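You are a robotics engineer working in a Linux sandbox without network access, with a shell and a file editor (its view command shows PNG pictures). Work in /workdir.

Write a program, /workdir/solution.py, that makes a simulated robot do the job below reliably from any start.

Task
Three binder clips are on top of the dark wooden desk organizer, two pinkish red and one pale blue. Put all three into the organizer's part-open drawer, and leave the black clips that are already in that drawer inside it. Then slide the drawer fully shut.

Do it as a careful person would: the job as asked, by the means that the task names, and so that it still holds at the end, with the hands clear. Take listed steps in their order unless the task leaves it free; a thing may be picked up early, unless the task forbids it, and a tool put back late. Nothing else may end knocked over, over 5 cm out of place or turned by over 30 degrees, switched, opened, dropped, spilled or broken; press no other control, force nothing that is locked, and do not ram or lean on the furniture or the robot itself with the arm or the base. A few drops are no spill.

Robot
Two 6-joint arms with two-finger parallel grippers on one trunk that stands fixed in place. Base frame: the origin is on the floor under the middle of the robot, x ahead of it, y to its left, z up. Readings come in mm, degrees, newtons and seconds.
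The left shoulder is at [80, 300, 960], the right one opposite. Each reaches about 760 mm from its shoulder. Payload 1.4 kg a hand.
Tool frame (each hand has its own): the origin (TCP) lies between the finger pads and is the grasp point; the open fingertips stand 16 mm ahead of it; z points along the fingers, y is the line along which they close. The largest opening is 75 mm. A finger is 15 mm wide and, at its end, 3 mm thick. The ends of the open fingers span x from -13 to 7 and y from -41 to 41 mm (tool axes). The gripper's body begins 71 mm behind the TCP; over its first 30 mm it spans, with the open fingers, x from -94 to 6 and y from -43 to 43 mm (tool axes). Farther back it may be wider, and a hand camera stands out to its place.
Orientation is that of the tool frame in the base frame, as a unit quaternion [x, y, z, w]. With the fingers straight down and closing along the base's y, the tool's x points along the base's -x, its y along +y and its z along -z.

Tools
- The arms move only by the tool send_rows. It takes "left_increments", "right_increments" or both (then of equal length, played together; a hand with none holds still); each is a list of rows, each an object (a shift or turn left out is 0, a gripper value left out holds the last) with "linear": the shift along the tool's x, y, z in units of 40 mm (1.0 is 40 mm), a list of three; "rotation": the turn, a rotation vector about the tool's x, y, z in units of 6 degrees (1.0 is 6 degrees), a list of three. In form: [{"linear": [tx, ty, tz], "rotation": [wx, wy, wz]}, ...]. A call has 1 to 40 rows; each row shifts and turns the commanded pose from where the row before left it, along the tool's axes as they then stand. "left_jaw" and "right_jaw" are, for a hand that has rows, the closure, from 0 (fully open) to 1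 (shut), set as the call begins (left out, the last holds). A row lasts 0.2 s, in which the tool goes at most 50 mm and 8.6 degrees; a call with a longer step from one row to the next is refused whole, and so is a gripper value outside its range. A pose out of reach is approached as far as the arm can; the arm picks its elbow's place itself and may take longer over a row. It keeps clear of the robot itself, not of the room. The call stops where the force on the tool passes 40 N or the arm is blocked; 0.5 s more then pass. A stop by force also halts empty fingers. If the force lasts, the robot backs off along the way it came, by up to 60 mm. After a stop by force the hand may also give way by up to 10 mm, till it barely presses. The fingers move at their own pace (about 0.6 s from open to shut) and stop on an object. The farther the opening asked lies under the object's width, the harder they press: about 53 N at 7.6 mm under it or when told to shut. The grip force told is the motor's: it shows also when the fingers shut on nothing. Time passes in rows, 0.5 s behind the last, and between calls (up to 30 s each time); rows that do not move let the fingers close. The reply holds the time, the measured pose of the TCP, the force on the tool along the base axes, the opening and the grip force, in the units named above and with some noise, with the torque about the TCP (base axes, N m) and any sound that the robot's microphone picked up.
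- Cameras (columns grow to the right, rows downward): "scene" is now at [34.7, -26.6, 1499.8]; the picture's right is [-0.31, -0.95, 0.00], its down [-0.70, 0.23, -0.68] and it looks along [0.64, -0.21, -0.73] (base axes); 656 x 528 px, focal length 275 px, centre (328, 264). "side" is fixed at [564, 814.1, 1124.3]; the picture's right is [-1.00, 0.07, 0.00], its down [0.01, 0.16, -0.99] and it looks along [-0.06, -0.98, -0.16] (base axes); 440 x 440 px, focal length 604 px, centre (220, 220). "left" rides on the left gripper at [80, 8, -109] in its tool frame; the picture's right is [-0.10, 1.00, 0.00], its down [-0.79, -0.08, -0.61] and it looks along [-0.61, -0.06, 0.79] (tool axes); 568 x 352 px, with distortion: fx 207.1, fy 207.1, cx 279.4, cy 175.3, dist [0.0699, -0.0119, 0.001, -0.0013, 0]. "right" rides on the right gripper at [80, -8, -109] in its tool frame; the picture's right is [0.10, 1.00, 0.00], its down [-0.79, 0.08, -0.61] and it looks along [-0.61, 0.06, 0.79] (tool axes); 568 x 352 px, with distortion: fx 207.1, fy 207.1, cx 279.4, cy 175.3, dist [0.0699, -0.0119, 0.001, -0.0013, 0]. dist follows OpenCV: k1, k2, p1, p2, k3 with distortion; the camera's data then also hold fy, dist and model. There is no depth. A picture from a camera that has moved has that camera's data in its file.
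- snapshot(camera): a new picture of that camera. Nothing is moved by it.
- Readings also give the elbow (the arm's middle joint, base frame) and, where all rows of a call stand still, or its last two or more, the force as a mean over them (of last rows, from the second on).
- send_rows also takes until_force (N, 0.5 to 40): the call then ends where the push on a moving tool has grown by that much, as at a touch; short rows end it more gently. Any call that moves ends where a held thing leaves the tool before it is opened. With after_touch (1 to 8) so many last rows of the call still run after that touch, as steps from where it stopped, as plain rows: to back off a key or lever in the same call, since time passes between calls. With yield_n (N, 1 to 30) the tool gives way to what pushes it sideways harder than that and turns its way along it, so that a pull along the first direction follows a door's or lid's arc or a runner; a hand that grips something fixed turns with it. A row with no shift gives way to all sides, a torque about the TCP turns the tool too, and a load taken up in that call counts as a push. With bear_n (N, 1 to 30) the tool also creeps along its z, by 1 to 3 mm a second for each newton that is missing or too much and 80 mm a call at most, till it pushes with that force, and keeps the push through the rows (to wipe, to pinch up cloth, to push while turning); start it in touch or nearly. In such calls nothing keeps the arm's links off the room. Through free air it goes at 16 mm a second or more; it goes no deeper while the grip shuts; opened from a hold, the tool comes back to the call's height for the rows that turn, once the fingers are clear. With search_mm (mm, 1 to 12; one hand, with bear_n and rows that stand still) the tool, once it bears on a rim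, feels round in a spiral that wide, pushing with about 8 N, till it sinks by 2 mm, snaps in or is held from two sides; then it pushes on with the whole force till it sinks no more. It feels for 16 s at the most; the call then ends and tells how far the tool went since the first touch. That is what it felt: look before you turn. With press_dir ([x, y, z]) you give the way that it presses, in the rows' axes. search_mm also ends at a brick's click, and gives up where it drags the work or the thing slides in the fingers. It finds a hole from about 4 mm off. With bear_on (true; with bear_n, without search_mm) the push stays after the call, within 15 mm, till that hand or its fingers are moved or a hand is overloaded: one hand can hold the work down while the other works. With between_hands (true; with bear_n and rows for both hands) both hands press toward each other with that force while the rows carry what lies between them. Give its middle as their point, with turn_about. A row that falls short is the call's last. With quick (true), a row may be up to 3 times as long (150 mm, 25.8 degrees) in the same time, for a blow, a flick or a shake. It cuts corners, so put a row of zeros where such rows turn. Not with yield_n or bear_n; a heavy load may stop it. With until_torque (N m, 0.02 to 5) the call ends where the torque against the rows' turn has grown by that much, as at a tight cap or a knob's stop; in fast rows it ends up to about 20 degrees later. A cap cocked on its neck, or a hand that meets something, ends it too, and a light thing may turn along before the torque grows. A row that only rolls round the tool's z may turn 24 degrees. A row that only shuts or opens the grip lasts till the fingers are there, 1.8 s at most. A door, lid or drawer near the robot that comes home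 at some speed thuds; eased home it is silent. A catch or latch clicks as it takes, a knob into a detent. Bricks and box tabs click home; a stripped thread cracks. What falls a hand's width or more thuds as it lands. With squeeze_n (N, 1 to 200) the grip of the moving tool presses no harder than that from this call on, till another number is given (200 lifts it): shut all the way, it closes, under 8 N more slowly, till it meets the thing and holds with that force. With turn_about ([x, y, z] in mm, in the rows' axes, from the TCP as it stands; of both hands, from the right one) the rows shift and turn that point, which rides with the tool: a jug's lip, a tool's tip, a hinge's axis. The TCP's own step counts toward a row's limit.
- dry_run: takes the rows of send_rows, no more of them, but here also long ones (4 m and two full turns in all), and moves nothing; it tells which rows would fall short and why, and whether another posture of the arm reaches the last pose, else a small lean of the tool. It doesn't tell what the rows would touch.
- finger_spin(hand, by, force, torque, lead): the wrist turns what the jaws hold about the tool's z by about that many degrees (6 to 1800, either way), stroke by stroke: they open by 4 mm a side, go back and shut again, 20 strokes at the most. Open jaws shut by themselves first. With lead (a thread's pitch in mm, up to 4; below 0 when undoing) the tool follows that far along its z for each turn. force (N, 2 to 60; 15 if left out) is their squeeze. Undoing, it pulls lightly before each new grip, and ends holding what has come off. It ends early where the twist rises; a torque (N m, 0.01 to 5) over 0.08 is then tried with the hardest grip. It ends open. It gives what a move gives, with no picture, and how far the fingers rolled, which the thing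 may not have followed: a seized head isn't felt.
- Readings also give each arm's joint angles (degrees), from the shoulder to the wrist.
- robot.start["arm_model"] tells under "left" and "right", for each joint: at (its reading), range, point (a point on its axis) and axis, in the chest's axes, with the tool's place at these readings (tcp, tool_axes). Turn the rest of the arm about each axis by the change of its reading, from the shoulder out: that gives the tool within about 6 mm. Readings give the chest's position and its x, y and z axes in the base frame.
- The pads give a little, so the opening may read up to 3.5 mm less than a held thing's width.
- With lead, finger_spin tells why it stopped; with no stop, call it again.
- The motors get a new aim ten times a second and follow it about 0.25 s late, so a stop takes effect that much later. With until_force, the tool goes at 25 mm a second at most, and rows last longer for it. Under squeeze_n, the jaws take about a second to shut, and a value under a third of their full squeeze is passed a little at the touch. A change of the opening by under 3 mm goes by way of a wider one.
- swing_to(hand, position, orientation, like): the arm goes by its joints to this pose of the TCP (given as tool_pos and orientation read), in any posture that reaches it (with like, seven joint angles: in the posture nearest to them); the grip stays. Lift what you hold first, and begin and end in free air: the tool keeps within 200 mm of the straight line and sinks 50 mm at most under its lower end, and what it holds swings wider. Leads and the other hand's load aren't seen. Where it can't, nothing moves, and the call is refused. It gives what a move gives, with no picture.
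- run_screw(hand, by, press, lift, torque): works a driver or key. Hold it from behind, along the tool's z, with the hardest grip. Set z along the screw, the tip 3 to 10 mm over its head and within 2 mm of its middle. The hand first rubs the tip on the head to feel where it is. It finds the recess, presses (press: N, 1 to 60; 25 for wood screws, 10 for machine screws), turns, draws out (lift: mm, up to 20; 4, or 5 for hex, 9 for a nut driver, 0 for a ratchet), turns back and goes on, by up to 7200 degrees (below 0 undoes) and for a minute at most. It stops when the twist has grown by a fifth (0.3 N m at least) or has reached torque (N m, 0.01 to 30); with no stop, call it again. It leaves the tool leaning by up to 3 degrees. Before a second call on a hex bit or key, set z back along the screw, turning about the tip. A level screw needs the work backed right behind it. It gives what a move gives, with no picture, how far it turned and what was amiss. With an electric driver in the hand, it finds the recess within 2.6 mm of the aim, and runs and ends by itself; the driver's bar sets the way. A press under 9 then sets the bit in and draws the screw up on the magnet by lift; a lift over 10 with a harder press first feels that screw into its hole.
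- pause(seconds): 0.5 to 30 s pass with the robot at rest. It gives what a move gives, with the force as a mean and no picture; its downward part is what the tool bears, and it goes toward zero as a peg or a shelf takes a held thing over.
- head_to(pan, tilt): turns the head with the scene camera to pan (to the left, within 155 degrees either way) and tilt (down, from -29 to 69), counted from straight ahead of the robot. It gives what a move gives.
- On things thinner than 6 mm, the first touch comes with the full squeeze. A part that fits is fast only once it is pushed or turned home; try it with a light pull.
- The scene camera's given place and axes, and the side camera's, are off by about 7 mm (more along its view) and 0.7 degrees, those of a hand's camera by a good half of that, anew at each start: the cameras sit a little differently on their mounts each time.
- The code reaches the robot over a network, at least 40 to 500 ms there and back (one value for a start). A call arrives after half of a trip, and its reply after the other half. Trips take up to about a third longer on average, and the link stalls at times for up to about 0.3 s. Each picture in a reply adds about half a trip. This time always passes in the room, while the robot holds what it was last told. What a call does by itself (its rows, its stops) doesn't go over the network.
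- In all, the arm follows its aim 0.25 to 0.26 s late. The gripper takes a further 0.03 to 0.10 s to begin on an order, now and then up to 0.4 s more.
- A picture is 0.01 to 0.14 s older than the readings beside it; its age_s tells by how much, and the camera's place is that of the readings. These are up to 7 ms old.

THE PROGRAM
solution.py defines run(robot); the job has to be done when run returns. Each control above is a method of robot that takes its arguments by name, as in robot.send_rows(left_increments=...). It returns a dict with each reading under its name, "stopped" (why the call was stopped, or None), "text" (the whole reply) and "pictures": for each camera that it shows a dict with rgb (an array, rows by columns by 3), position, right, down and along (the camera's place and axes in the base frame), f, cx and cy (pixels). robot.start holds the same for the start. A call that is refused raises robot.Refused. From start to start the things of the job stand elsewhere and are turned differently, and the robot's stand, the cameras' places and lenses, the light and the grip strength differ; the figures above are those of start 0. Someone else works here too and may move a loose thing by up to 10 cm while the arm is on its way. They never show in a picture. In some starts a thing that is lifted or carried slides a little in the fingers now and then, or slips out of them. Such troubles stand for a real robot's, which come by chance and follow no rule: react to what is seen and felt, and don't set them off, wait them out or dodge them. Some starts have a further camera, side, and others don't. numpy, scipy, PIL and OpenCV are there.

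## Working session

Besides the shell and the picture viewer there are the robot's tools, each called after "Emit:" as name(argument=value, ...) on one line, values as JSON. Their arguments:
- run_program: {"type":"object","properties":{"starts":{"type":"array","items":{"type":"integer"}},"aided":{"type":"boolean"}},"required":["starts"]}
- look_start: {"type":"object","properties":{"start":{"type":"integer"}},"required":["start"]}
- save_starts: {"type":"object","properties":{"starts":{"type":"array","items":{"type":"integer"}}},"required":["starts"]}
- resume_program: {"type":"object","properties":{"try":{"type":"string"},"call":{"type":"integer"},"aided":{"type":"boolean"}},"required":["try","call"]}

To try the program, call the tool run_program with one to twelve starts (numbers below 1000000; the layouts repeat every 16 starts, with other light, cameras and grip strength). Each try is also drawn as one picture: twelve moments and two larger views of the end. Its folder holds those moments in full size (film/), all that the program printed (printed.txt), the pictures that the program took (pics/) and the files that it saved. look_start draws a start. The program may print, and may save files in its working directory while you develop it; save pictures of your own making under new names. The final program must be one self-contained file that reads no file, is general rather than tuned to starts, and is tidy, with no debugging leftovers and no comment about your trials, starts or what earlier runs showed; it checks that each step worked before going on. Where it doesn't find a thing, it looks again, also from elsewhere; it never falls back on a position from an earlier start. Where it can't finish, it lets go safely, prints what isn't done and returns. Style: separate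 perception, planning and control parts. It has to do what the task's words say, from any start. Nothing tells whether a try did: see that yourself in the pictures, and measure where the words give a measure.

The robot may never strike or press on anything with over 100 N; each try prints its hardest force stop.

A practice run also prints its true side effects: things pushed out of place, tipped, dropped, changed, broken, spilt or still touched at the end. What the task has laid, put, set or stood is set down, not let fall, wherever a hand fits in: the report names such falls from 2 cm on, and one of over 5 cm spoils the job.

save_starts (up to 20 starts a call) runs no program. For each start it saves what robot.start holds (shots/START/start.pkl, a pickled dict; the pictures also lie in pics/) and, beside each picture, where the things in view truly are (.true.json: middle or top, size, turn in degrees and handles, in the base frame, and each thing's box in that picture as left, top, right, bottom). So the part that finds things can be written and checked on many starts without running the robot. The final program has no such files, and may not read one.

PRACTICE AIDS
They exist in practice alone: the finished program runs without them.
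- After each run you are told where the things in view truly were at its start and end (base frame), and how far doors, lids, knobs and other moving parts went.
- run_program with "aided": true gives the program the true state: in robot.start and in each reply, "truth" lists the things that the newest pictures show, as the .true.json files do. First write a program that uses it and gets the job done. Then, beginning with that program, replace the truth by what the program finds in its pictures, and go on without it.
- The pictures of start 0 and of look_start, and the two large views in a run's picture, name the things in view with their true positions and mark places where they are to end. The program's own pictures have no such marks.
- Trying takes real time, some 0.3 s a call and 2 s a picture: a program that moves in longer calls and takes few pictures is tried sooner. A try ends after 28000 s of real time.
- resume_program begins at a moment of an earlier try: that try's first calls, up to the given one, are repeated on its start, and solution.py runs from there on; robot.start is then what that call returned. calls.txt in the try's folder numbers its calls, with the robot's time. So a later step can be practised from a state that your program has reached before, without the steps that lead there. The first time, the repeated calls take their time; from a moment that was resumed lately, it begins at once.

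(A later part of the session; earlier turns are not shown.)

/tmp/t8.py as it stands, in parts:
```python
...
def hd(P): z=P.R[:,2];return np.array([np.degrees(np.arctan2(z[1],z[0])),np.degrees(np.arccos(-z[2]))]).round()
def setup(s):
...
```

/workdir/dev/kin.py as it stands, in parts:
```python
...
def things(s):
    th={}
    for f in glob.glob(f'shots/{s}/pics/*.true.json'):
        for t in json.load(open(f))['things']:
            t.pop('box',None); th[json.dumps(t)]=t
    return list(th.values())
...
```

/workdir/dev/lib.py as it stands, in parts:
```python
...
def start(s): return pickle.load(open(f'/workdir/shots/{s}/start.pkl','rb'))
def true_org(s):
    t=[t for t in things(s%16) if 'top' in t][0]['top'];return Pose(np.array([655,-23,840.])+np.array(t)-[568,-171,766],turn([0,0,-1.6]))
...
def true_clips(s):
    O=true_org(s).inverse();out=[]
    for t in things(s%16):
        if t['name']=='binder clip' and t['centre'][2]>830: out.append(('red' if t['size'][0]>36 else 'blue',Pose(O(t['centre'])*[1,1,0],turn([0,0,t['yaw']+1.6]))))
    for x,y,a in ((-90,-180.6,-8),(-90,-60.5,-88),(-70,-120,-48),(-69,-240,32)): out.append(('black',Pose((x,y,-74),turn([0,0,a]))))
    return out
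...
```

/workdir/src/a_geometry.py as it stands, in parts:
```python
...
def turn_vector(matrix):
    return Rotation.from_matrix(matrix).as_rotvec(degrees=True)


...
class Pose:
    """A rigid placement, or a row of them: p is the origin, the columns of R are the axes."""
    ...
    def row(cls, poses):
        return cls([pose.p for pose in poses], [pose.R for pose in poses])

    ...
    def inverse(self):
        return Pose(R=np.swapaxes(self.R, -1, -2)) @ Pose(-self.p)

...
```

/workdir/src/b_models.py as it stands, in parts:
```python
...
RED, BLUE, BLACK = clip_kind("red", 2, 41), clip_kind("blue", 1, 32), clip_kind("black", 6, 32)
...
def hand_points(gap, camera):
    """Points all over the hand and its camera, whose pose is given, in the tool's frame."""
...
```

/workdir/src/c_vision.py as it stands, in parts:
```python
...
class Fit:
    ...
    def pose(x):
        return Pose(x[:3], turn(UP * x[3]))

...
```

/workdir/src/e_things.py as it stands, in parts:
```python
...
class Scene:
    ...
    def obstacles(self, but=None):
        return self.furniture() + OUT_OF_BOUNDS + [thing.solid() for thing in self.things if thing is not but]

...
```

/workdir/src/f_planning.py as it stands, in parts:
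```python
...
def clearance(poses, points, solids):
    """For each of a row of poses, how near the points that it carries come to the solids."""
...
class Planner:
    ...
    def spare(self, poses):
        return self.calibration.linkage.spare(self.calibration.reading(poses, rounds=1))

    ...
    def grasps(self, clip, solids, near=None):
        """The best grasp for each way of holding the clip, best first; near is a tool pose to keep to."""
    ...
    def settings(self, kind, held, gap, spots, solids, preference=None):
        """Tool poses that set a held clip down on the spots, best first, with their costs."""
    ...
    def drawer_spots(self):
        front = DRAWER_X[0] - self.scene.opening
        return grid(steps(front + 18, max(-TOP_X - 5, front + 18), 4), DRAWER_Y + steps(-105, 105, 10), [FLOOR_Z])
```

```bash
cd /workdir; cat src/d_sight.py src/e_things.py
```

```text
# ======================================================================================
# Perception: where a hand truly is
# ======================================================================================

def find_fingers(views, stated):
    """The tool's pose in its camera's frame, from pictures of the open fingers; and the support."""
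    fingers = finger_solids(OPEN_GAP, 3)
    marks = outline_marks(views[0], fingers, {"hand": stated}, 2.5)
    marks = marks[marks.points[:, 2] > FINGER[2, 0]]
    shifts = grid(steps(-10, 10, 1), steps(-10, 10, 1), steps(-18, 18, 1.5))
    pixels = views[0].project(stated(marks.points) + shifts[:, None])
    score = 0
    for view in views:
        tint = view.blurred(1.0)
        change = view.nearest(tint, pixels + 1.5 * marks.normals) - view.nearest(tint, pixels - 1.5 * marks.normals)
        score = score + np.tanh(np.linalg.norm(change, axis=-1) / 30).mean(1)
    twist = np.r_[shifts[score.argmax()], 0, 0, 0]
    prior = np.diag(1 / np.array([4, 4, 6, 0.4, 0.4, 0.4]) ** 2)
    offsets = steps(-2, 2, 0.25)
    for _ in range(3):
        marks.pixels = views[0].project(stated.nudged(twist)(marks.points))
        strength = sum(np.sqrt(np.linalg.norm(edge_strengths(view, marks, offsets), axis=2)) for view in views)
        misses = offsets[strength.argmax(1)]
        slopes = np.array([((views[0].project(stated.nudged(twist + nudge)(marks.points)) - marks.pixels)
                            * marks.normals).sum(1) for nudge in 0.01 * np.eye(6)]).T / 0.01
        weights = (np.abs(misses) < 2) / (1 + misses ** 2)
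        twist += np.linalg.solve(slopes.T @ (slopes * weights[:, None]) + prior,
                                 slopes.T @ (weights * misses) - prior @ twist)
    return stated.nudged(twist), np.mean(np.abs(misses) < 1)


class Calibration:
    """How an arm's true pose differs from its readings, as a Kalman filter over its pictures.

    The state holds offsets of the six joints, a twist of the arm's root, a twist of the tool,
    and a passing twist for play in the joints, which fades as the arm moves on."""

    SPREAD = np.array([1.0, 2, 2.5, 4, 4, 4, 14, 14, 16, 1, 1, 1, 6, 6, 6, 0.5, 0.5, 0.5,
                       1.5, 3, 2, 0.3, 0.25, 0.3])
    FADING = 70.0

    def __init__(self, linkage):
        self.linkage = linkage
        self.state = np.zeros(len(self.SPREAD))
        self.cov = np.diag(self.SPREAD ** 2)
        self.anchor = None

    def kept(self, read):
        """The share of each number of the state that holds at the pose."""
        shares = np.ones((*read.p.shape[:-1], len(self.state)))
        if self.anchor is not None:
            way = self.anchor.twist_to(read) * [1, 1, 1, 3, 3, 3]
            shares[..., -6:] = np.exp(-np.linalg.norm(way, axis=-1, keepdims=True) / self.FADING)
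        return shares

    def effects(self, read):
        """The twist of the tool for each number of the state."""
        _, _, points, axes = self.linkage.solve(read)
        own, place = np.swapaxes(read.R, -1, -2), read.p[..., None, :]
        rad, none, each = np.pi / 180, 0 * own, 0 * own + np.eye(3)
        return np.swapaxes(np.block([[rad * np.cross(axes, place - points), axes],
                                     [each, none], [rad * np.cross(each, place), each],
                                     [own, none], [none, own], [each, none], [none, each]]), -1, -2)

    def true(self, read):
        return read.nudged((self.effects(read) @ (self.kept(read) * self.state)[..., None])[..., 0])

    def reading(self, true, rounds=4):
        """What the arm reads when it truly is at the pose."""
        read = true
        for _ in range(rounds):
            read = read.nudged(self.true(read).twist_to(true))
        return read

    def move_to(self, read):
        shares = self.kept(read) * np.r_[np.ones(len(self.state) - 6), np.full(6, 0.9)]
        self.state = shares * self.state
        self.cov = np.outer(shares, shares) * self.cov + np.diag((1 - shares ** 2) * self.SPREAD ** 2)
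        self.anchor = read

    def doubt(self, read):
        """The standard deviation of the tool's place."""
        effects = self.effects(read)[:3]
        return float(np.sqrt(np.linalg.eigvalsh(effects @ self.cov @ effects.T)[-1]))


def locate(view, read, calibration, in_camera, opening, opening_doubt, search):
    """Fits the organizer to a hand camera's picture; the fit's numbers are the calibration's state
    and the drawer's opening. With search, it begins with a hunt over the camera's turn."""
    effects = calibration.effects(read)
    mean = np.r_[calibration.state, opening]
    cov = np.diag(np.r_[0 * calibration.state, opening_doubt ** 2])
    cov[:-1, :-1] = calibration.cov

    def place(x):
        return organizer_parts(in_camera @ read.nudged(effects @ x[:-1]).inverse(), x[-1])

    if not search:
        return fit_outline(view, ORGANIZER, place, mean, cov), place
    poses = place(mean)
    marks = outline_marks(view, ORGANIZER, poses)
    marks = replace(marks, points=marks.carried(poses))
    marks = marks[(np.abs(marks.pixels - view.centre) < view.size / 2 + 30).all(1)]
    guesses = grid(steps(-11, 11, 1), steps(-11, 11, 1), steps(-10.5, 10.5, 1.5))
    rotations = Rotation.from_rotvec(guesses, degrees=True).as_matrix()
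    gain = cov[:, :-1] @ effects.T @ np.linalg.inv(effects @ calibration.cov @ effects.T)
    fits = []
    for k in best_placements(view, marks, rotations, 0 * guesses, 2.0, 5):
        tool = (Pose(R=rotations[k]) @ poses["body"]).inverse() @ in_camera
        x = mean + gain @ (read.twist_to(tool) - effects @ calibration.state)
        fits.append(fit_outline(view, ORGANIZER, place, mean, cov, x, reaches=(9, 7, 6, 4, 3, 2, 2)))
    return max(fits, key=Fit.support), place




# ======================================================================================
# Perception: the loose things
# ======================================================================================

def likeness(rgb, colour):
    """How well each pixel has the colour, from 0 to 1."""
    logs = np.log(rgb + 3)
    warm, cool, bright = logs[..., 0] - logs[..., 1], logs[..., 2] - logs[..., 1], logs.max(-1)
    if colour == "red":
        margins = [(warm + cool - np.interp(bright, (3.8, 4.6, 5.4), (0.85, 0.52, 0.1))) / 0.3,
                   (warm - cool - 0.4) / 0.2, (0.15 - cool) / 0.15, (bright - 3.8) / 0.3]
    elif colour == "blue":
        margins = [(cool - warm + np.interp(bright, (3.4, 4.4), (0.0, 0.14))) / 0.2,
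                   (0.75 - cool - warm) / 0.15]
    elif colour == "navy":
        margins = [(cool - warm) / 0.2]
    elif colour == "black":
        around = np.log(cv2.medianBlur(rgb.max(-1).astype(np.uint8), 61) + 3.0)
        margins = [np.maximum((cool - warm + 1.3) / 0.5, (around - bright - 0.38) / 0.25), (4.8 - bright) / 0.4]
    else:
        margins = [(0.36 - warm) / 0.12, (warm - cool + 0.05) / 0.15, (cool + 0.5) / 0.15]
    return np.clip(0.5 + np.min(margins, 0), 0, 1).astype(np.float32)


def facing_axes(eye, spots):
    """Two axes across the line of sight to each spot."""
    sight = unit(spots - eye)
    across = unit(np.cross(sight, UP + [1e-3, 0, 0]))
    return np.stack([across, np.cross(sight, across)], -2)


class Patch:
    """The part of a picture around a spot, resampled as if the camera looked straight at it."""

    HALF = 40
    RING = cv2.getStructuringElement(cv2.MORPH_ELLIPSE, (11, 11))

    def __init__(self, view, kind, spot, level, solids):
        self.kind, self.spot, self.level, self.eye = kind, spot, level, view.pose.p
        self.scale = max(kind.size[0], 41) / 41
        self.axes = facing_axes(self.eye, spot)
        self.distance = np.linalg.norm(spot - self.eye)
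        self.blur = self.distance / view.focal[0] / self.scale
        side = steps(-self.HALF, self.HALF, 1)
        points = spot + self.scale * grid(side, side)[:, ::-1] @ self.axes
        rays, pixels = unit(points - self.eye), view.pixels(points)
        reach = np.minimum(first_hit(solids, self.eye, rays)[1], self.distance)
        hidden = (reach < self.distance - 12 * self.scale) & (self.eye[2] + reach * rays[:, 2] > level + 3)
        shape = (len(side), len(side))
        self.valid = cv2.erode((view.shows(pixels) & ~hidden).reshape(shape).astype(np.float32), np.ones((3, 3)))
        rgb = view.sample(view.rgb, pixels).reshape(*shape, 3)
        self.like = likeness(cv2.GaussianBlur(rgb, (0, 0), 0.4 * self.blur), kind.colour) * self.valid
        self.grey = np.log(rgb.mean(-1) + 25)

    def flat(self, points):
        """Where points lie in the patch."""
        offsets = points - self.eye
        depth = offsets @ (self.spot - self.eye) / self.distance ** 2
        return offsets @ self.axes.T / depth[..., None] / self.scale + self.HALF

    def pose(self, rest, x):
        """The thing in one of its rests, shifted by x[:2] and turned by x[2]."""
        return Pose((*(self.spot[:2] + x[:2]), self.level), turn(UP * x[2])) @ rest

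    def masks(self, pose):
        """The thing's silhouette, and the same with a rim around it."""
        fine = np.zeros(3 * np.array(self.like.shape), np.uint8)
        hull = cv2.convexHull(np.rint((3 * self.flat(pose(self.kind.corners)) + 1) * 8).astype(np.int32))
        cv2.fillConvexPoly(fine, hull, 255, shift=3)
        body = cv2.resize(fine, self.like.shape, interpolation=cv2.INTER_AREA).astype(np.float32) / 255
        return body, cv2.dilate(body, self.RING)

    def overlap(self, pose, weigh=lambda image, mask: (image * mask).sum()):
        """How well the silhouette and the coloured area agree, from 0 to 1."""
        body, rimmed = self.masks(pose)
        inside = weigh(self.like, body)
        return inside / (weigh(0.85 * self.valid + 0.15, body) + weigh(self.like, rimmed) - inside + 1)

    def wire_evidence(self, pose):
        """How plainly thin lines show where the thing has its wires, from 0 to 1."""
        ends = self.flat(pose(self.kind.wires.reshape(-1, 3))).reshape(-1, 2, 2)
        across = unit(ends[:, 1] - ends[:, 0])[:, ::-1] * [1, -1]
        points = np.linspace(ends[:, 0], ends[:, 1], 7, axis=1)[:, 1:-1]

        def at(image, aside):
            spots = points + aside * across[:, None]
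            return map_coordinates(image, [spots[..., 1], spots[..., 0]], order=1, mode="nearest")

        width = max(1.8, 1.6 * self.blur)
        lines = []
        for aside in steps(-2, 2, 0.5):
            sides = np.array([at(self.grey, aside) - at(self.grey, aside + side) for side in (-width, width)])
            lines.append(np.maximum(sides.min(0), -sides.max(0)).clip(0, 0.25))
        free = at(self.valid * (1 - cv2.dilate(self.masks(pose)[0], np.ones((5, 5)))), 0)
        return float((np.array(lines) * free).sum(-1).max(0).sum() / 0.25 / (free.sum() + 6))

    def rough_fits(self, rest, turns):
        """For the thing in this rest, the turns and shifts at which it best covers the coloured area."""
        fits = []
        for angle in turns:
            pose = self.pose(rest, np.array([0, 0, angle]))
            overlaps = self.overlap(pose, lambda image, mask: cv2.filter2D(image, -1, mask, borderType=cv2.BORDER_CONSTANT))
            near = overlaps[self.HALF - 18:self.HALF + 19, self.HALF - 18:self.HALF + 19]
            shift = np.array(np.unravel_index(near.argmax(), near.shape))[::-1] - 18
            slopes = self.flat(self.spot + np.eye(3)[:2]) - self.HALF
            fits.append((near.max(), np.r_[np.linalg.solve(slopes.T, shift), angle]))
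        scores = np.array([score for score, _ in fits])
        peaks = np.flatnonzero((scores >= np.roll(scores, 1)) & (scores >= np.roll(scores, -1)))
        return [(scores[k], rest, fits[k][1]) for k in peaks]

    def fit(self):
        """The thing's likeliest pose, how well it agrees with the picture, and how much of it shows."""
        rough = [fit for k, rest in enumerate(self.kind.rests)
                 for fit in self.rough_fits(rest, steps(0, 345, 15) if k else steps(0, 165, 15))]
        best = max(score for score, _, _ in rough)
        results = []
        for score, rest, x in rough:
            if score >= min(best, max((0.75 if rest is self.kind.rests[0] else 0.88) * best, 0.4)):
                simplex = x + np.vstack([np.zeros(3), np.diag([1.5 * self.scale, 1.5 * self.scale, 8])])
                found = minimize(lambda x: -self.overlap(self.pose(rest, x)), x, method="Nelder-Mead",
                                 options={"initial_simplex": simplex, "xatol": 0.4, "fatol": 2e-3})
                pose = self.pose(rest, found.x)
                merit = -found.fun + 0.25 * self.wire_evidence(pose) + 0.08 * (rest is self.kind.rests[0])
                results.append((merit, pose, -found.fun))
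        _, pose, overlap = max(results, key=lambda result: result[0])
        body = self.masks(pose)[0]
        return pose, overlap, (body * self.valid).sum() / (body.sum() + 1)


def unhidden(view, spots, solids, margin):
    """Which of the spots the picture shows."""
    offsets = spots - view.pose.p
    free = first_hit(solids, view.pose.p, unit(offsets))[1] > np.linalg.norm(offsets, axis=1) - margin
    return free & (offsets @ view.pose.R[:, 2] > 30) & view.shows(view.pixels(spots), 4)


def find_things(view, kind, ground, solids):
    """The things of a kind that rest on the ground (points on level surfaces) among the solids."""
    length, rise = kind.size[0], 0.3 * kind.size[2]
    spots = ground + rise * UP
    spots = spots[unhidden(view, spots, solids, 3)]
    like = view.likeness(kind.colour)
    circle = np.c_[np.cos(np.arange(12) * np.pi / 6), np.sin(np.arange(12) * np.pi / 6)]
    around = circle @ facing_axes(view.pose.p, spots)
    near, wide, far = (view.nearest(like, view.pixels(spots[:, None] + share * length * around)).mean(1)
                       for share in (0.1, 0.3, 0.7))
    response = near + 0.3 * wide - 1.3 * far
    things = []
    for _ in range(kind.count + 3):
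        if not len(spots) or response.max() < 0.4:
            break
        spot = spots[response.argmax()]
        response[np.linalg.norm(spots - spot, axis=1) < 0.6 * length] = 0
        pose, overlap, shown = Patch(view, kind, spot, spot[2] - rise, solids).fit()
        thing = Thing(kind, pose, (overlap * shown) ** 2 * 200 / max(np.linalg.norm(spot - view.pose.p), 200))
        level = ground[np.abs(ground[:, 2] + rise - spot[2]) < 1]
        if overlap > 0.6 and shown > 0.3 and np.linalg.norm((level - thing.middle)[:, :2], axis=1).min() < 4:
            things.append(thing)
    things.sort(key=lambda thing: -thing.weight)
    sights = [unit(thing.middle - view.pose.p) for thing in things]
    return [thing for k, thing in enumerate(things)
            if all(np.linalg.norm(np.cross(other.middle - view.pose.p, sights[k])) > 12 for other in things[:k])]


def find_hat(view, ground):
    """A box around the knitted hat, which is blue too, as far as it lies on the ground."""
    width = int(42 * view.focal[0] / np.linalg.norm(view.pose.p)) | 1
    blue = (likeness(cv2.GaussianBlur(view.rgb, (0, 0), 1.0), "navy") > 0.5).astype(np.uint8)
    broad = cv2.morphologyEx(blue, cv2.MORPH_OPEN, cv2.getStructuringElement(cv2.MORPH_ELLIPSE, (width, width)))
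    under = ground[view.nearest(broad, view.pixels(ground + 8 * UP)) > 0]
    if not len(under):
        return []
    return [Solid.box((under[:, 0].min() - 16, 170), (under[:, 1].min() - 14, under[:, 1].max() + 14), (0, 85), "grey", 5)]


class Scene:
    """What is known of the organizer and of the things on it and in it."""

    def __init__(self, organizer, opening):
        self.organizer, self.opening = organizer, opening
        self.hat, self.things = [], []

    def of(self, *kinds):
        return [thing for thing in self.things if thing.kind in kinds]

    def furniture(self, opening=None):
        drawer = slid(self.opening if opening is None else opening)
        return [solid.placed(drawer) if solid.part == "drawer" else solid for solid in ORGANIZER] + self.hat

    def obstacles(self, but=None):
        return self.furniture() + OUT_OF_BOUNDS + [thing.solid() for thing in self.things if thing is not but]

    def top(self):
        return grid(steps(-92, 92, 4), steps(-304, 304, 4), [0])

    def floor(self):
        return grid(steps(DRAWER_X[0] + 3, DRAWER_X[1] - 3, 4) - self.opening,
                    DRAWER_Y + steps(-124, 124, 4), [FLOOR_Z])

    def ground(self, kind):
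        """Points of the surfaces on which a thing of the kind can have come to rest."""
        if kind in (CASE, BLACK):
            return self.top() if kind is CASE else self.floor()
        desk = grid(steps(-162, 90, 4), steps(-10, 420, 4), [DESK_Z])
        lids = [case.pose(grid(steps(-72, 72, 4), steps(-20, 20, 4), [CASE.size[2]])) for case in self.of(CASE)]
        return np.vstack([self.top(), self.floor(), desk[(desk[:, 0] < -90) | (desk[:, 1] > 312)], *lids])

    def in_drawer(self, thing):
        x, y, z = thing.middle
        return x + self.opening > DRAWER_X[0] - 5 and abs(y - DRAWER_Y) < DRAWER_HALF + 3 and z < WALL_Z

    def update(self, view, kinds):
        """Takes in what the picture shows of the kinds: things that are new, moved or gone."""
        for kind in kinds:
            solids = self.furniture() + [case.solid() for case in self.of(CASE) if kind is not CASE]
            seen = find_things(view, kind, self.ground(kind), solids)
            for thing in self.of(kind):
                misses = [np.linalg.norm(other.middle - thing.middle) for other in seen]
                if seen and min(misses) < 0.55 * kind.size[0]:
                    other = seen.pop(int(np.argmin(misses)))
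                    if other.weight > (0.8 if min(misses) < 8 else 0.5) * thing.weight:
                        thing.pose, thing.weight = other.pose, other.weight
                elif self.plainly_gone(view, thing):
                    self.things.remove(thing)
            self.things += seen
            self.things = [thing for thing in self.things if thing.kind is not CASE] + sorted(
                self.of(CASE), key=lambda case: -case.weight)[:1]

    def plainly_gone(self, view, thing):
        """Whether the thing's place is in full view and lacks its colour."""
        inner = thing.pose(0.6 * thing.kind.corners + 0.4 * thing.kind.corners.mean(0))
        others = self.furniture() + [other.solid() for other in self.things if other is not thing]
        if unhidden(view, inner, others, 3).mean() < 0.8:
            return False
        return view.nearest(view.likeness(thing.kind.colour), view.pixels(inner)).mean() < 0.3
```

```bash
cd /workdir; cat src/f_planning.py src/g_control.py; cat dev/lib.py dev/spy.py dev/e4.py; cat /tmp/t8.py
```

```text
# ======================================================================================
# Planning
# ======================================================================================

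LEAST_SPARE, LEAST_CLEARANCE, AMPLE_CLEARANCE = 12.0, 2.0, 14.0
TILTS = steps(20, 65, 5)


def clearance(poses, points, solids):
    """For each of a row of poses, how near the points that it carries come to the solids."""
    world = poses(points).reshape(-1, 3)
    gaps = np.full(len(world), AMPLE_CLEARANCE)
    for solid in solids:
        margin = solid.radius + AMPLE_CLEARANCE
        near = np.arange(len(world))
        for axis in (2, 0, 1):
            values = world[near, axis]
            near = near[(values > solid.corners[:, axis].min() - margin) & (values < solid.corners[:, axis].max() + margin)]
        gaps[near] = np.minimum(gaps[near], solid.gap(world[near]))
    return gaps.reshape(len(poses), -1).min(1)


def tightness(gaps):
    """The cost of passing things so closely."""
    return np.where(gaps < LEAST_CLEARANCE, np.inf, ((AMPLE_CLEARANCE - gaps) / 6) ** 2)


def backed(pose, height):
    """The pose raised by the height and drawn back a little along the hand."""
    return pose.shifted(height * (UP - 0.3 * pose.R[..., 2] * [1, 1, 0]))


@dataclass
class Grasp:
    tool: Pose
    gap: float
    width: float
    cost: float


@dataclass
class Transfer:
    """One hand's way of taking a clip and setting it down."""
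    side: str
    clip: Thing
    grasp: Grasp
    to_drawer: bool
    cost: float


class Planner:
    """Finds poses and routes for one hand that it can reach and that keep it clear of things."""

    def __init__(self, scene, calibration, camera):
        self.scene, self.calibration, self.camera = scene, calibration, camera
        self.shoulder = calibration.linkage.root.p

    def spare(self, poses):
        return self.calibration.linkage.spare(self.calibration.reading(poses, rounds=1))

    def strain(self, poses):
        """The cost of working near the arm's limits at the poses and just above them."""
        spare = np.minimum(self.spare(poses), self.spare(backed(poses, 40)))
        return np.where(spare < LEAST_SPARE, np.inf, (np.maximum(40 - spare, 0) / 22) ** 2)

    def within_reach(self, pose):
        """The pose, drawn toward the shoulder as far as need be."""
        poses = Pose(pose.p + steps(0, 250, 5)[:, None] * unit((self.shoulder - pose.p) * [1, 1, 0]), [pose.R] * 51)
        return poses[int(np.minimum(self.spare(poses), 25).argmax())]

    def cheapest(self, poses, costs, checks):
        """All costs with strain and tightness added, which are worked out in full for the best poses.

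        Each check is a set of points in the tool's frame and the solids that it must clear."""
        def closeness(which, stride):
            return tightness(np.min([clearance(poses[which], points[::stride], solids) for points, solids in checks], 0))

        bounds, totals = costs + closeness(slice(None), 15), np.full(len(costs), np.inf)
        order = np.argsort(bounds)
        for first in range(0, len(order), 250):
            batch = order[first:first + 250]
            batch = batch[bounds[batch] < totals.min() + 0.5]
            if not len(batch):
                break
            totals[batch] = costs[batch] + self.strain(poses[batch])
            batch = batch[np.isfinite(totals[batch])]
            if len(batch):
                totals[batch] += closeness(batch, 1)
        return totals

    def grasps(self, clip, solids, near=None):
        """The best grasp for each way of holding the clip, best first; near is a tool pose to keep to."""
        length, found = clip.kind.size[0], []
        if clip.pose.R[2, 2] > 0.9:
            ways = [(1, 29, 19.0, (-4, 0, 3), 0.0), (0, 29, 16.0, (-4, 0, 3), 0.7)]
        else:
            ways = [(0, 7, length, (-1, 0, 9), 0.0), (1, 30, 19.0, (-1, 0, 9), 0.3), (2, 18, 35.5, (-1, 0, 9), 0.7)]
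        level = clip.solid().corners[:, 2].min() - clip.solid().radius
        for axis, height, width, pad, extra in ways:
            closing = clip.pose.R[:, axis]
            if abs(closing[2]) > 0.5:
                continue
            side, askew, tilt = grid((-90, 90), steps(-20, 20, 5), TILTS).T
            axes = tool_axes(np.degrees(np.arctan2(closing[1], closing[0])) + side + askew, tilt)
            poses = Pose(clip.pose((0, 0, height)) - axes @ pad, axes)
            gap = min(OPEN_GAP, clip.kind.size[axis] + 28)
            points = np.vstack([hand_points(gap, self.camera), hand_points(width, self.camera)])
            poses = poses.shifted(np.maximum(level + 4 - poses(finger_tips(gap))[..., 2].min(1), 0)[:, None] * UP)
            costs = extra + (askew / 13) ** 2 + ((tilt - 33) / 20) ** 2
            if near is not None:
                costs += np.minimum(np.linalg.norm(near.twist_to(poses)[:, 3:], axis=1) / 12, 1.5)
            costs = self.cheapest(poses, costs, [(points, solids)])
            if np.isfinite(costs.min()):
                found.append(Grasp(poses[costs.argmin()], gap, width, costs.min()))
        return sorted(found, key=lambda grasp: grasp.cost)

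    def settings(self, kind, held, gap, spots, solids, preference=None):
        """Tool poses that set a held clip down on the spots, best first, with their costs."""
        azimuth = np.degrees(np.arctan2(*(spots.mean(0) - self.shoulder)[1::-1]))
        heading, tilt, spot, fall = grid(azimuth + steps(-45, 45, 9), TILTS, np.arange(len(spots)), (3, 8, 13)).T
        turned = Pose(np.zeros((len(tilt), 3)), tool_axes(heading, tilt))
        clips = turned @ held
        corners = np.vstack([kind.corners, kind.wires.reshape(-1, 3)])
        foot = np.c_[clips(corners.mean(0)[None])[:, 0, :2], clips(corners)[..., 2].min(1)]
        poses = turned.shifted(spots[spot.astype(int)] - foot + fall[:, None] * UP)
        aslant = np.degrees(np.arccos(np.abs(clips.R[:, 2]).max(1).clip(0, 1)))
        costs = (aslant / 14) ** 2 + (fall - 3) / 3 + (0 if preference is None else preference(poses @ held))
        poses, costs = poses[aslant < 28], costs[aslant < 28]
        above = held(kind.box().edge_points(8))
        above = above[np.argsort(poses.R[costs.argmin()][2] @ above.T)]
        level = spots[0, 2]
        walls = [solid for solid in solids if solid.corners[:, 2].max() + solid.radius > level + 1]
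        costs = self.cheapest(poses, costs, [(hand_points(gap, self.camera), solids), (above, walls)])
        order = np.argsort(costs)[:np.isfinite(costs).sum()]
        return poses[order], costs[order]

    def drawer_spots(self):
        front = DRAWER_X[0] - self.scene.opening
        return grid(steps(front + 18, max(-TOP_X - 5, front + 18), 4), DRAWER_Y + steps(-105, 105, 10), [FLOOR_Z])


# ======================================================================================
# Control
# ======================================================================================

class Arm:
    """One arm, moved by its readings (base frame)."""

    FRICTION = np.array([0.2, 0.58, 0.33, 0.3, 0.24, 0.27])

    def __init__(self, robot, side):
        self.robot, self.side = robot, side
        self.linkage = Linkage(robot.start, side, Pose())
        self.aim = None
        self.note(robot.start)

    def note(self, reply):
        """Takes the readings. The aim can lie off them only as far as friction lets a joint lag."""
        self.read = Pose(reply[f"{self.side}_tool_pos"],
                         Rotation.from_quat(reply[f"{self.side}_orientation"]).as_matrix())
        self.gap = float(reply[f"{self.side}_finger_gap"])
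        self.force = np.array(reply[f"{self.side}_force"], float)
        self.joints = self.linkage.joints(self.read)
        lag = 0 * self.joints if self.aim is None or reply["stopped"] else self.linkage.joints(self.aim) - self.joints
        self.lag = np.clip(lag, -1.2 * self.FRICTION, 1.2 * self.FRICTION)
        self.aim = self.linkage.pose(self.joints + self.lag)

    def send(self, aims, **options):
        """Plays the aims as rows; gives the reason if the arm was stopped on the way."""
        for first in range(0, len(aims), 40):
            rows = []
            for aim in aims[first:first + 40]:
                step = self.aim.inverse() @ aim
                rows.append({"linear": (step.p / 40).tolist(), "rotation": (turn_vector(step.R) / 6).tolist()})
                self.aim = aim
            reply = self.robot.send_rows(**{f"{self.side}_increments": rows}, **options)
            self.note(reply)
            if reply["stopped"]:
                return reply["stopped"]
        return None

    def follow(self, path, **options):
        """Goes along a row of poses, leading each joint by what friction makes it lag."""
        joints, lag, aims = self.joints, self.lag, [self.aim]
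        for wanted in self.linkage.joints(path):
            lag = np.clip(lag + 8 * (wanted - joints), np.minimum(lag, -self.FRICTION), np.maximum(lag, self.FRICTION))
            joints = wanted
            aims.extend(aims[-1].path_to(self.linkage.pose(joints + lag), 40))
        return self.send(aims[1:], **options)

    def set_gap(self, gap, **options):
        closure = float(np.clip(1 - gap / OPEN_GAP, 0, 1))
        return self.send([self.aim] * 4, **{f"{self.side}_jaw": closure}, **options)
import sys,glob,pickle,json,time; sys.path.insert(0,'/workdir/dev')
exec(''.join(open(f).read() for f in sorted(glob.glob('/workdir/src/*.py'))))
from mont import mont,pics
from kin import things
np.set_printoptions(precision=2,suppress=True,linewidth=170)
def start(s): return pickle.load(open(f'/workdir/shots/{s}/start.pkl','rb'))
def true_org(s):
    t=[t for t in things(s%16) if 'top' in t][0]['top'];return Pose(np.array([655,-23,840.])+np.array(t)-[568,-171,766],turn([0,0,-1.6]))
def draw(view,fit=None,sc=1.5,pts=None):
    im=cv2.resize(view.rgb.astype(np.uint8),None,fx=sc,fy=sc,interpolation=cv2.INTER_CUBIC)
    if fit is not None:
        for a,o in zip(fit.marks.pixels,fit.matched): cv2.circle(im,tuple(((a+.5)*sc*4-2).astype(int)),4,(0,255,0) if o else (255,0,255),-1,cv2.LINE_AA,2)
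    for a in ([] if pts is None else pts): cv2.circle(im,tuple(((a+.5)*sc*4-2).astype(int)),4,(0,255,255),-1,cv2.LINE_AA,2)
    return im
def spy(run): return pickle.load(open(f'/workdir/runs/{run}/spy.pkl','rb'))
def views(run):
    out=[]
    for name,kw,r in spy(run):
        if name=='view':
            v=View(r['pictures'][kw['side']]);v.pose=Pose(*kw['pose']);v.info=kw;v.truth=r.get('truth')
            if 'inc' in kw: v.inc=Pose(*kw['inc']);v.cover([x.placed(v.inc) for x in hand_solids(kw['gap'])],3)
            out.append(v)
    return out
def prism(l,mat='red'): return Solid([(x,y,z) for x in (-l/2,l/2) for y,z in ((-10.75,0),(10.75,0),(-.6,18.3),(.6,18.3))],mat,part='clip')
def true_clips(s):
    O=true_org(s).inverse();out=[]
    for t in things(s%16):
        if t['name']=='binder clip' and t['centre'][2]>830: out.append(('red' if t['size'][0]>36 else 'blue',Pose(O(t['centre'])*[1,1,0],turn([0,0,t['yaw']+1.6]))))
    for x,y,a in ((-90,-180.6,-8),(-90,-60.5,-88),(-70,-120,-48),(-69,-240,32)): out.append(('black',Pose((x,y,-74),turn([0,0,a]))))
    return out
SUR=(100,101,102,103,106,107,110,113)


import pickle
class Spy:
    """Logs every call."""
    def __init__(s,robot): s._r=robot;s.start=robot.start;s.Refused=robot.Refused;s.log=[('start',{},robot.start)]
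    def __getattr__(s,name):
        f=getattr(s._r,name)
        def call(**kw):
            try: r=f(**kw)
            except s.Refused as e: s.log.append((name,kw,('refused',str(e))));raise
            s.log.append((name,kw,r));return r
        return call
_run=run
def run(robot):
    spy=Spy(robot)
    try: _run(spy)
    finally: pickle.dump(spy.log,open('spy.pkl','wb'))
np.set_printoptions(precision=1,suppress=True)
class H(Arm):
    def setup(s,org,op):
        s.org=org;s.op=op;s.cal=Calibration(Linkage(s.robot.start,s.side,org));s.inc=None
        s.stated=View(s.robot.start['pictures'][s.side]).stated.inverse()@Arm(s.robot,s.side).read
    def pose(s): return s.cal.true(s.org.inverse()@s.read)
    def travel(s,p,stride=30): return s.follow(s.read.path_to(p,stride))
    def go(s,pose,stride=30):
        while s.cal.linkage.spare(s.cal.reading(pose))<25: pose=pose.shifted(5*unit((s.cal.linkage.root.p-pose.p)*[1,1,0]))
        want=s.org@s.cal.reading(pose);st=s.travel(want,stride);s.e=want.twist_to(s.read)[:3]
        if st: print('STOP',st)
    def look(s):
        r=s.robot.snapshot(camera=s.side);v=View(r['pictures'][s.side]);first=s.inc is None
        if first: s.inc,_=find_fingers([v,View(s.robot.start['pictures'][s.side])],s.stated)
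        v.cover([x.placed(s.inc) for x in hand_solids(s.gap)],3);read=s.org.inverse()@v.stated@s.stated
        s.cal.move_to(read);fit,place=locate(v,read,s.cal,s.inc,s.op,3 if first else .5,first)
        s.cal.state,s.cal.cov,s.op=fit.x[:-1],fit.cov[:-1,:-1],fit.x[-1]
        c=place(fit.x)['body'].inverse()
        s.robot.log.append(('view',dict(side=s.side,gap=s.gap,inc=(s.inc.p,s.inc.R),pose=(c.p,c.R),op=s.op,support=fit.support()),r))
        return '%.2f/%.0f/%.0f'%(fit.support(),s.op,np.linalg.norm(s.e))
def run(robot):
    L,R=H(robot,'left'),H(robot,'right')
    R.travel(R.read.shifted([0,0,max(0,1000-R.read.p[2])]));R.travel(Pose([280,-400,1010],tool_axes(-20,10)))
    robot.head_to(pan=0,tilt=48);r=robot.snapshot(camera='scene');v=View(r['pictures']['scene'])
    org,op,sup=find_organizer(v);out=['%.2f/%.0f'%(sup,op)]
    robot.log.append(('view',dict(side='scene',pose=(v.pose.p,v.pose.R),op=op,support=sup),r))
    L.setup(org,op);R.setup(org,op)
    for p,y,t in (([-170,170,160],0,20),([-120,140,110],-20,28),([-130,240,100],5,30),([-150,-20,70],-60,20)):
        L.go(Pose(p,tool_axes(y,t)));out.append(L.look())
    L.go(Pose([-200,150,150],tool_axes(-20,20)));L.travel(Pose([300,420,1020],tool_axes(20,10)))
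    for p,y,t in (([-235,-150,150],0,20),([-150,-150,80],0,20),([-150,-170,70],60,15),([-130,-150,50],-50,15)):
        R.go(Pose(p,tool_axes(y,t)));out.append(R.look())
    print(*out)
import sys; sys.path.insert(0,'dev')
from lib import *
def hd(P): z=P.R[:,2];return np.array([np.degrees(np.arctan2(z[1],z[0])),np.degrees(np.arccos(-z[2]))]).round()
def setup(s):
    st=start(s);org=true_org(s);sc=Scene(org,80.)
    sc.things=[Thing(dict(red=RED,blue=BLUE,black=BLACK)[c],P,.5) for c,P in true_clips(s)]+[Thing(CASE,Pose((-45,-105.3,0),turn([0,0,-86.4])),.5)]
    sc.hat=[Solid.box((25,170),(-320,-35),(0,85),'grey',5)]
    pl={}
    for h in ('left','right'):
        cam=Pose(st[h+'_tool_pos'],Rotation.from_quat(st[h+'_orientation']).as_matrix()).inverse()@View(st['pictures'][h]).stated
        pl[h]=Planner(sc,Calibration(Linkage(st,h,org)),cam)
    return sc,pl
if __name__=='__main__':
  for s in map(int,sys.argv[1:]):
    sc,pl=setup(s);print('layout',s,len(hand_points(30,pl['left'].camera)))
    for c in sc.of(RED,BLUE):
        for h in pl:
            t=time.time();G=pl[h].grasps(c,sc.obstacles(c));t1=time.time()-t
            for g in G[:1]:
                t=time.time();P,C=pl[h].settings(c.kind,g.tool.inverse()@c.pose,g.width+12,pl[h].drawer_spots(),sc.obstacles(c))
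                print(' ',c.kind.colour,c.pose.p.round()[:2],h,hd(g.tool),g.width,'%.1f'%g.cost,'->',*((P[0].p.round(),hd(P[0]),'%.1f'%C[0]) if len(C) else '-'),'t %.1f %.1f'%(t1,time.time()-t))
```

View /workdir/start0/pics/000_scene.png

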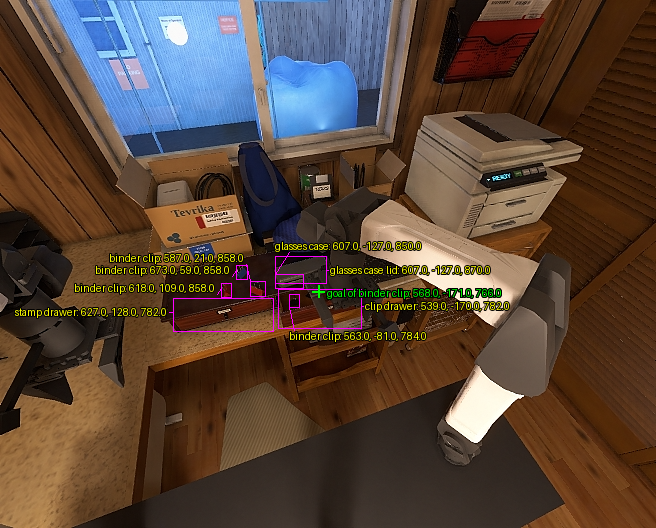

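```bash
cd /workdir; ls runs runs/009_start100 | head -60; cat dev/mont.py dev/kin.py | head -70; cat > /tmp/t9.py <<'E'
import sys; sys.path.insert(0,'dev'); sys.path.insert(0,'/tmp')
from t8 import *
for s in range(16):
    o=true_org(s);st=start(s)
    print(s,o.p.round(),'chest',np.round(st['chest position']),np.round(st['chest axes'][0],3),[(c[0],P.p[:2].round().tolist(),round(turn_vector(P.R)[2])) for c,P in true_clips(s)[:3]])
E
python3 /tmp/t9.py
```

```text
runs:
002_start0
003_start0
004_start0
005_start0
006_start0
007_start0
008_start0
008_start1
008_start2
009_start100
009_start101
009_start102
009_start103
009_start106
009_start107
009_start110
009_start113

runs/009_start100:
calls.txt
film
film.png
pics
printed.txt
solution.py
spy.pkl
import sys,pickle,numpy as np,cv2
def mont(ims,cols,path,scale=1.0,gamma=0.75,labels=None):
    ims=[cv2.resize(np.ascontiguousarray(i),None,fx=scale,fy=scale,interpolation=cv2.INTER_AREA if scale<1 else cv2.INTER_CUBIC) if scale!=1 else i for i in ims]
    h=max(i.shape[0] for i in ims);w=max(i.shape[1] for i in ims)
    rows=(len(ims)+cols-1)//cols;W=np.zeros((rows*h,cols*w,3),np.uint8)
    lut=(255*(np.arange(256)/255)**gamma).astype(np.uint8)
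    for k,i in enumerate(ims):
        i=lut[i].copy()
        cv2.putText(i,str(labels[k] if labels else k),(4,16),0,0.55,(0,255,0),2)
        W[k//cols*h:k//cols*h+i.shape[0],k%cols*w:k%cols*w+i.shape[1]]=i
    cv2.imwrite(path,W[:,:,::-1])
def pics(run): return [e for e in pickle.load(open(f'runs/{run}/log.pkl','rb')) if e['kind']=='pic']
import pickle, json, glob, numpy as np
from scipy.spatial.transform import Rotation as Rot
np.set_printoptions(precision=2,suppress=True,linewidth=150)
BASE={'left':np.array([60,300,960.]),'right':np.array([60,-300,960.])}
L1=264.;L2=np.hypot(245,60);L3=74.;TOOL=np.array([44,0,166.3])
def ik(hand,p,R):
    """returns joint angles (deg; J1,J6 in the right arm's sign), and stretch margin mm"""
    W=p-R@TOOL-BASE[hand]
    az=np.arctan2(W[1],W[0]);e=np.array([np.cos(az),np.sin(az),0]);n=np.array([-e[1],e[0],0]);u=np.array([0,0,1.])
    z=R[:,2];b=np.arcsin(np.clip(z@n,-1,1));pitch=np.arctan2(z@e,-z[2])
    r=np.hypot(W[0],W[1])-20-L3*np.sin(pitch);h=W[2]+L3*np.cos(pitch)
    D=np.hypot(r,h);margin=L1+L2-D
    c=np.clip((L1**2+L2**2-D*D)/(2*L1*L2),-1,1);inner=np.arccos(c)
    a1=np.arctan2(h,r)+np.arccos(np.clip((L1**2+D*D-L2**2)/(2*L1*D),-1,1))
    q2=90-np.degrees(a1);q3=np.degrees(inner)-np.degrees(np.arctan2(60,245))
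    fore=q3-90-q2
    q4=90+fore-np.degrees(pitch)
    x0=-(np.cos(pitch)*e+np.sin(pitch)*u);y0=np.cross(z,x0)
    q6=np.degrees(np.arctan2(R[:,0]@y0,R[:,0]@x0))
    return np.array([np.degrees(az),q2,q3,q4,90-np.degrees(b),q6]),margin
def ori(yaw,tilt,side=0):
    """yaw: heading of tool -x ; tilt: fingers lean ahead"""
    return Rot.from_euler('ZYX',[yaw,-tilt,side],degrees=True).as_matrix()@np.diag([-1,1,-1.])
def things(s):
    th={}
    for f in glob.glob(f'shots/{s}/pics/*.true.json'):
        for t in json.load(open(f))['things']:
            t.pop('box',None); th[json.dumps(t)]=t
    return list(th.values())
if __name__=='__main__':
    st=pickle.load(open('shots/10/start.pkl','rb'))
    for h in BASE:
        print(ik(h,np.array(st[h+'_tool_pos']),Rot.from_quat(st[h+'_orientation']).as_matrix()),st[h+'_joint angles'])
    for s in range(16):
        for t in things(s):
            if t['name']!='binder clip' or t['centre'][2]<830: continue
            c=np.array(t['centre']);out=f"{s:2d} {c[:2]} {t['yaw']:6.0f} "
            for h in BASE:
                for nm,off,zz in (('E',90,852),('F',0,862)):
                    best=None
                    for tilt in sorted(range(-40,71,2),key=abs):
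                        for fl in (0,180):
                            yaw=(t['yaw']+off+fl+180)%360-180
                            q,m=ik(h,np.array([c[0],c[1],zz]),ori(yaw,tilt))
                            if m>4 and abs(q[5])<115 and abs(q[3])<86 and 4<q[4]<176: best=(yaw,tilt);break
                        if best:break
                    out+=f" {h[0]}{nm}:"+(f"{best[0]:5.0f}/{best[1]:3d}" if best else '    -    ')
            print(out)
0 [655. -23. 840.] chest [ -0.  -0. 960.] [ 1. -0.  0.] [('r', [-41.0, 131.0], 0), ('b', [16.0, 82.0], -45), ('r', [-69.0, 42.0], -129)]
1 [655. -73. 840.] chest [ -0.  -0. 960.] [ 1. -0.  0.] [('r', [3.0, 257.0], -138), ('b', [-18.0, 25.0], -138), ('r', [-73.0, 123.0], 168)]
2 [655.  27. 840.] chest [  0.  -0. 960.] [ 1. -0.  0.] [('r', [36.0, 258.0], -136), ('b', [-42.0, 192.0], 177), ('r', [23.0, 125.0], 39)]
3 [655. -23. 840.] chest [ -0.  -0. 960.] [ 1. -0.  0.] [('r', [55.0, 115.0], -139), ('b', [-23.0, 39.0], 11), ('r', [-18.0, 108.0], -164)]
4 [705. -23. 840.] chest [ -0.  -0. 960.] [ 1. -0.  0.] [('r', [-79.0, 101.0], -52), ('b', [33.0, 242.0], -147), ('r', [-5.0, 87.0], -102)]
5 [655. -73. 840.] chest [ -0.   0. 960.] [ 1. -0.  0.] [('r', [7.0, 207.0], -173), ('b', [-75.0, 104.0], -94), ('r', [64.0, 159.0], 146)]
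6 [655.  27. 840.] chest [ -0.  -0. 960.] [ 1. -0.  0.] [('r', [-6.0, 278.0], -170), ('b', [-42.0, 23.0], 157), ('r', [50.0, 97.0], 177)]
7 [655. -73. 840.] chest [  0.  -0. 960.] [ 1. -0.  0.] [('r', [34.0, 136.0], 109), ('b', [-79.0, 231.0], 110), ('r', [-46.0, 91.0], -153)]
8 [655. -73. 840.] chest [ -0.   0. 960.] [1. 0. 0.] [('r', [-34.0, 187.0], 28), ('b', [9.0, 94.0], -72), ('r', [-73.0, 105.0], -83)]
9 [655. -23. 840.] chest [ -0.  -0. 960.] [ 1. -0.  0.] [('r', [58.0, 193.0], -107), ('b', [47.0, 104.0], -47), ('r', [-33.0, 35.0], 123)]
10 [655. -23. 840.] chest [  0.  -0. 960.] [1. 0. 0.] [('r', [56.0, 252.0], -156), ('b', [-14.0, 254.0], 180), ('r', [37.0, 108.0], -26)]
11 [655.  27. 840.] chest [ -0.   0. 960.] [1. 0. 0.] [('r', [47.0, 204.0], 94), ('b', [5.0, 254.0], -93), ('r', [14.0, 97.0], -45)]
12 [655. -23. 840.] chest [ -0.  -0. 960.] [ 1. -0.  0.] [('r', [-83.0, 203.0], -100), ('b', [-43.0, 96.0], 79), ('r', [-48.0, 29.0], -48)]
13 [655. -23. 840.] chest [ -0.  -0. 960.] [ 1. -0.  0.] [('r', [33.0, 142.0], -161), ('b', [-68.0, 128.0], -145), ('r', [8.0, 79.0], 4)]
14 [705.  27. 840.] chest [  0.  -0. 960.] [1. 0. 0.] [('r', [-53.0, 241.0], 82), ('b', [-74.0, 151.0], -105), ('r', [-55.0, 41.0], 0)]
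15 [655.  27. 840.] chest [ -0.  -0. 960.] [1. 0. 0.] [('r', [55.0, 229.0], 37), ('b', [-66.0, 33.0], 101), ('r', [28.0, 133.0], 111)]
```

```bash
cd /workdir; cat > /tmp/t9.py <<'E'
import sys; sys.path.insert(0,'dev'); sys.path.insert(0,'/tmp')
from t8 import *
for s in map(int,sys.argv[1:]):
    sc,pl=setup(s);out=[]
    todo=sorted(sc.of(RED,BLUE),key=lambda c:c.pose.p[0])
    for c in todo:
        best=None
        for h in pl:
            for g in pl[h].grasps(c,sc.obstacles(c)):
                held=g.tool.inverse()@c.pose
                P,C=pl[h].settings(c.kind,held,g.width+12,pl[h].drawer_spots(),sc.obstacles(c))
                if len(C) and (best is None or g.cost+C[0]<best[0]): best=(g.cost+C[0],h,g,P[0],C[0],held)
        if best is None: out.append('NONE');sc.things.remove(c);continue
        _,h,g,P,C,held=best
        cl=clearance(Pose.row([P]),hand_points(g.width+12,pl[h].camera),sc.obstacles(c))[0]
        c.pose=P@held;c.pose.p[2]=-74
        out.append('%s%s w%d %s %.1f>%s %s %.1f cl%.0f sp%.0f'%(c.kind.colour[0],h[0],g.width,hd(g.tool),g.cost,c.pose.p[:2].round(),hd(P),C,cl,pl[h].spare(P)))
    print(s,' | '.join(out).replace('. ',' ').replace('.]',']'),flush=True)
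E
export OMP_NUM_THREADS=1; (python3 /tmp/t9.py 0 1 2 3 4 5 6 7 > /tmp/o1 &  python3 /tmp/t9.py 8 9 10 11 12 13 14 15 > /tmp/o2; wait); cat /tmp/o1 /tmp/o2
```

```text
0 rr w19 [51 45] 0.4>[-113 -135] [-1 40] 1.7 cl6 sp130 | rl w19 [-0 40] 0.1>[-109  -96] [-16  45] 5.8 cl2 sp31 | bl w19 [-40  50] 2.0>[-123  -55] [ 2 40] 4.8 cl3 sp24
1 rr w19 [-2 55] 2.0>[-121 -105] [ 2 40] 2.8 cl6 sp124 | br w19 [47 45] 2.4>[-119 -235] [ 2 35] 2.0 cl7 sp121 | rl w16 [-43  50] 1.6>[-117  -55] [-10  45] 6.8 cl2 sp18
2 bl w19 [-3 35] 0.0>[-119  -65] [-4 35] 3.1 cl3 sp44 | rl w16 [-41  50] 2.5>[-109 -105] [-4 45] 3.0 cl4 sp42 | rl w19 [34 50] 2.3>[-117 -155] [-13  45] 7.7 cl3 sp23
3 br w19 [11 55] 1.2>[-111 -215] [-1 45] 2.9 cl5 sp107 | rl w19 [16 50] 0.8>[-113 -104] [-16  45] 5.7 cl3 sp23 | rl w16 [-29  55] 6.6>[-125  -55] [ 2 40] 4.8 cl4 sp24
4 rr w16 [38 60] 2.5>[-107 -145] [-2 50] 4.0 cl3 sp130 | rl w16 [-12  60] 2.5>[-119  -55] [-4 50] 7.3 cl4 sp25 | NONE
5 br w16 [ 1 50] 1.6>[-115 -125] [ 2 40] 2.4 cl6 sp122 | rl w16 [-68  65] 6.3>[-121  -45] [-1 50] 8.2 cl3 sp24 | NONE
6 bl w19 [-23  40] 0.2>[-121  -85] [-4 35] 3.1 cl4 sp30 | rl w19 [10 40] 1.4>[-105 -135] [-4 45] 3.7 cl4 sp21 | rl w19 [-8 50] 2.2>[-127  -45] [ 5 40] 7.5 cl3 sp63
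7 br w16 [25 65] 3.5>[-118 -235] [ 2 45] 4.6 cl4 sp101 | rr w19 [27 45] 0.7>[-113 -135] [ 2 40] 1.9 cl6 sp119 | rl w16 [ 4 55] 4.4>[-119  -54] [-10  45] 7.2 cl2 sp17
8 rr w16 [ 7 50] 1.4>[-115 -105] [ 2 40] 2.4 cl6 sp125 | rr w19 [28 65] 2.7>[-118 -225] [ 2 45] 4.0 cl6 sp101 | br w16 [18 60] 2.7>[-128  -55] [ 2 35] 5.6 cl5 sp122
9 rr w16 [28 45] 4.3>[-119 -245] [-1 35] 1.8 cl7 sp122 | bl w19 [-37  55] 4.5>[-120  -93] [-16  40] 6.2 cl2 sp14 | rl w16 [-17  50] 2.8>[-125  -54] [-7 35] 4.9 cl4 sp18
10 bl w19 [-0 40] 0.1>[-121  -55] [-7 35] 4.9 cl3 sp19 | rl w19 [-21  50] 2.1>[-113 -104] [-16  45] 5.6 cl3 sp23 | NONE
11 bl w16 [-3 40] 0.9>[-117  -55] [-4 35] 2.7 cl5 sp46 | rl w19 [-40  50] 1.0>[-115 -105] [-4 40] 3.1 cl5 sp27 | rl w16 [ 4 50] 1.5>[-109 -145] [-4 45] 4.7 cl4 sp13
12 rl w16 [-10  35] 0.7>[-115  -55] [-7 35] 4.5 cl3 sp17 | rr w16 [42 40] 5.9>[-117 -125] [-1 35] 1.5 cl7 sp129 | br w19 [59 55] 4.5>[-111 -225] [-1 45] 2.9 cl5 sp106
13 br w19 [35 55] 1.2>[-111 -225] [-1 45] 2.9 cl5 sp106 | rr w19 [ 9 65] 3.6>[-118 -135] [-1 45] 3.7 cl6 sp120 | rl w19 [ 9 55] 1.9>[-120  -93] [-16  40] 6.2 cl3 sp14
14 bl w16 [-15  40] 0.8>[-115  -55] [-1 40] 5.0 cl4 sp22 | rl w19 [-0 50] 0.7>[-109 -105] [-10  45] 5.5 cl2 sp12 | NONE
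15 bl w16 [11 40] 0.9>[-117  -55] [-4 35] 2.7 cl5 sp46 | rl w16 [16 55] 2.1>[-111 -105] [-4 45] 3.3 cl4 sp41 | rl w19 [22 50] 3.5>[-118 -154] [-22  40] 7.6 cl2 sp13
```

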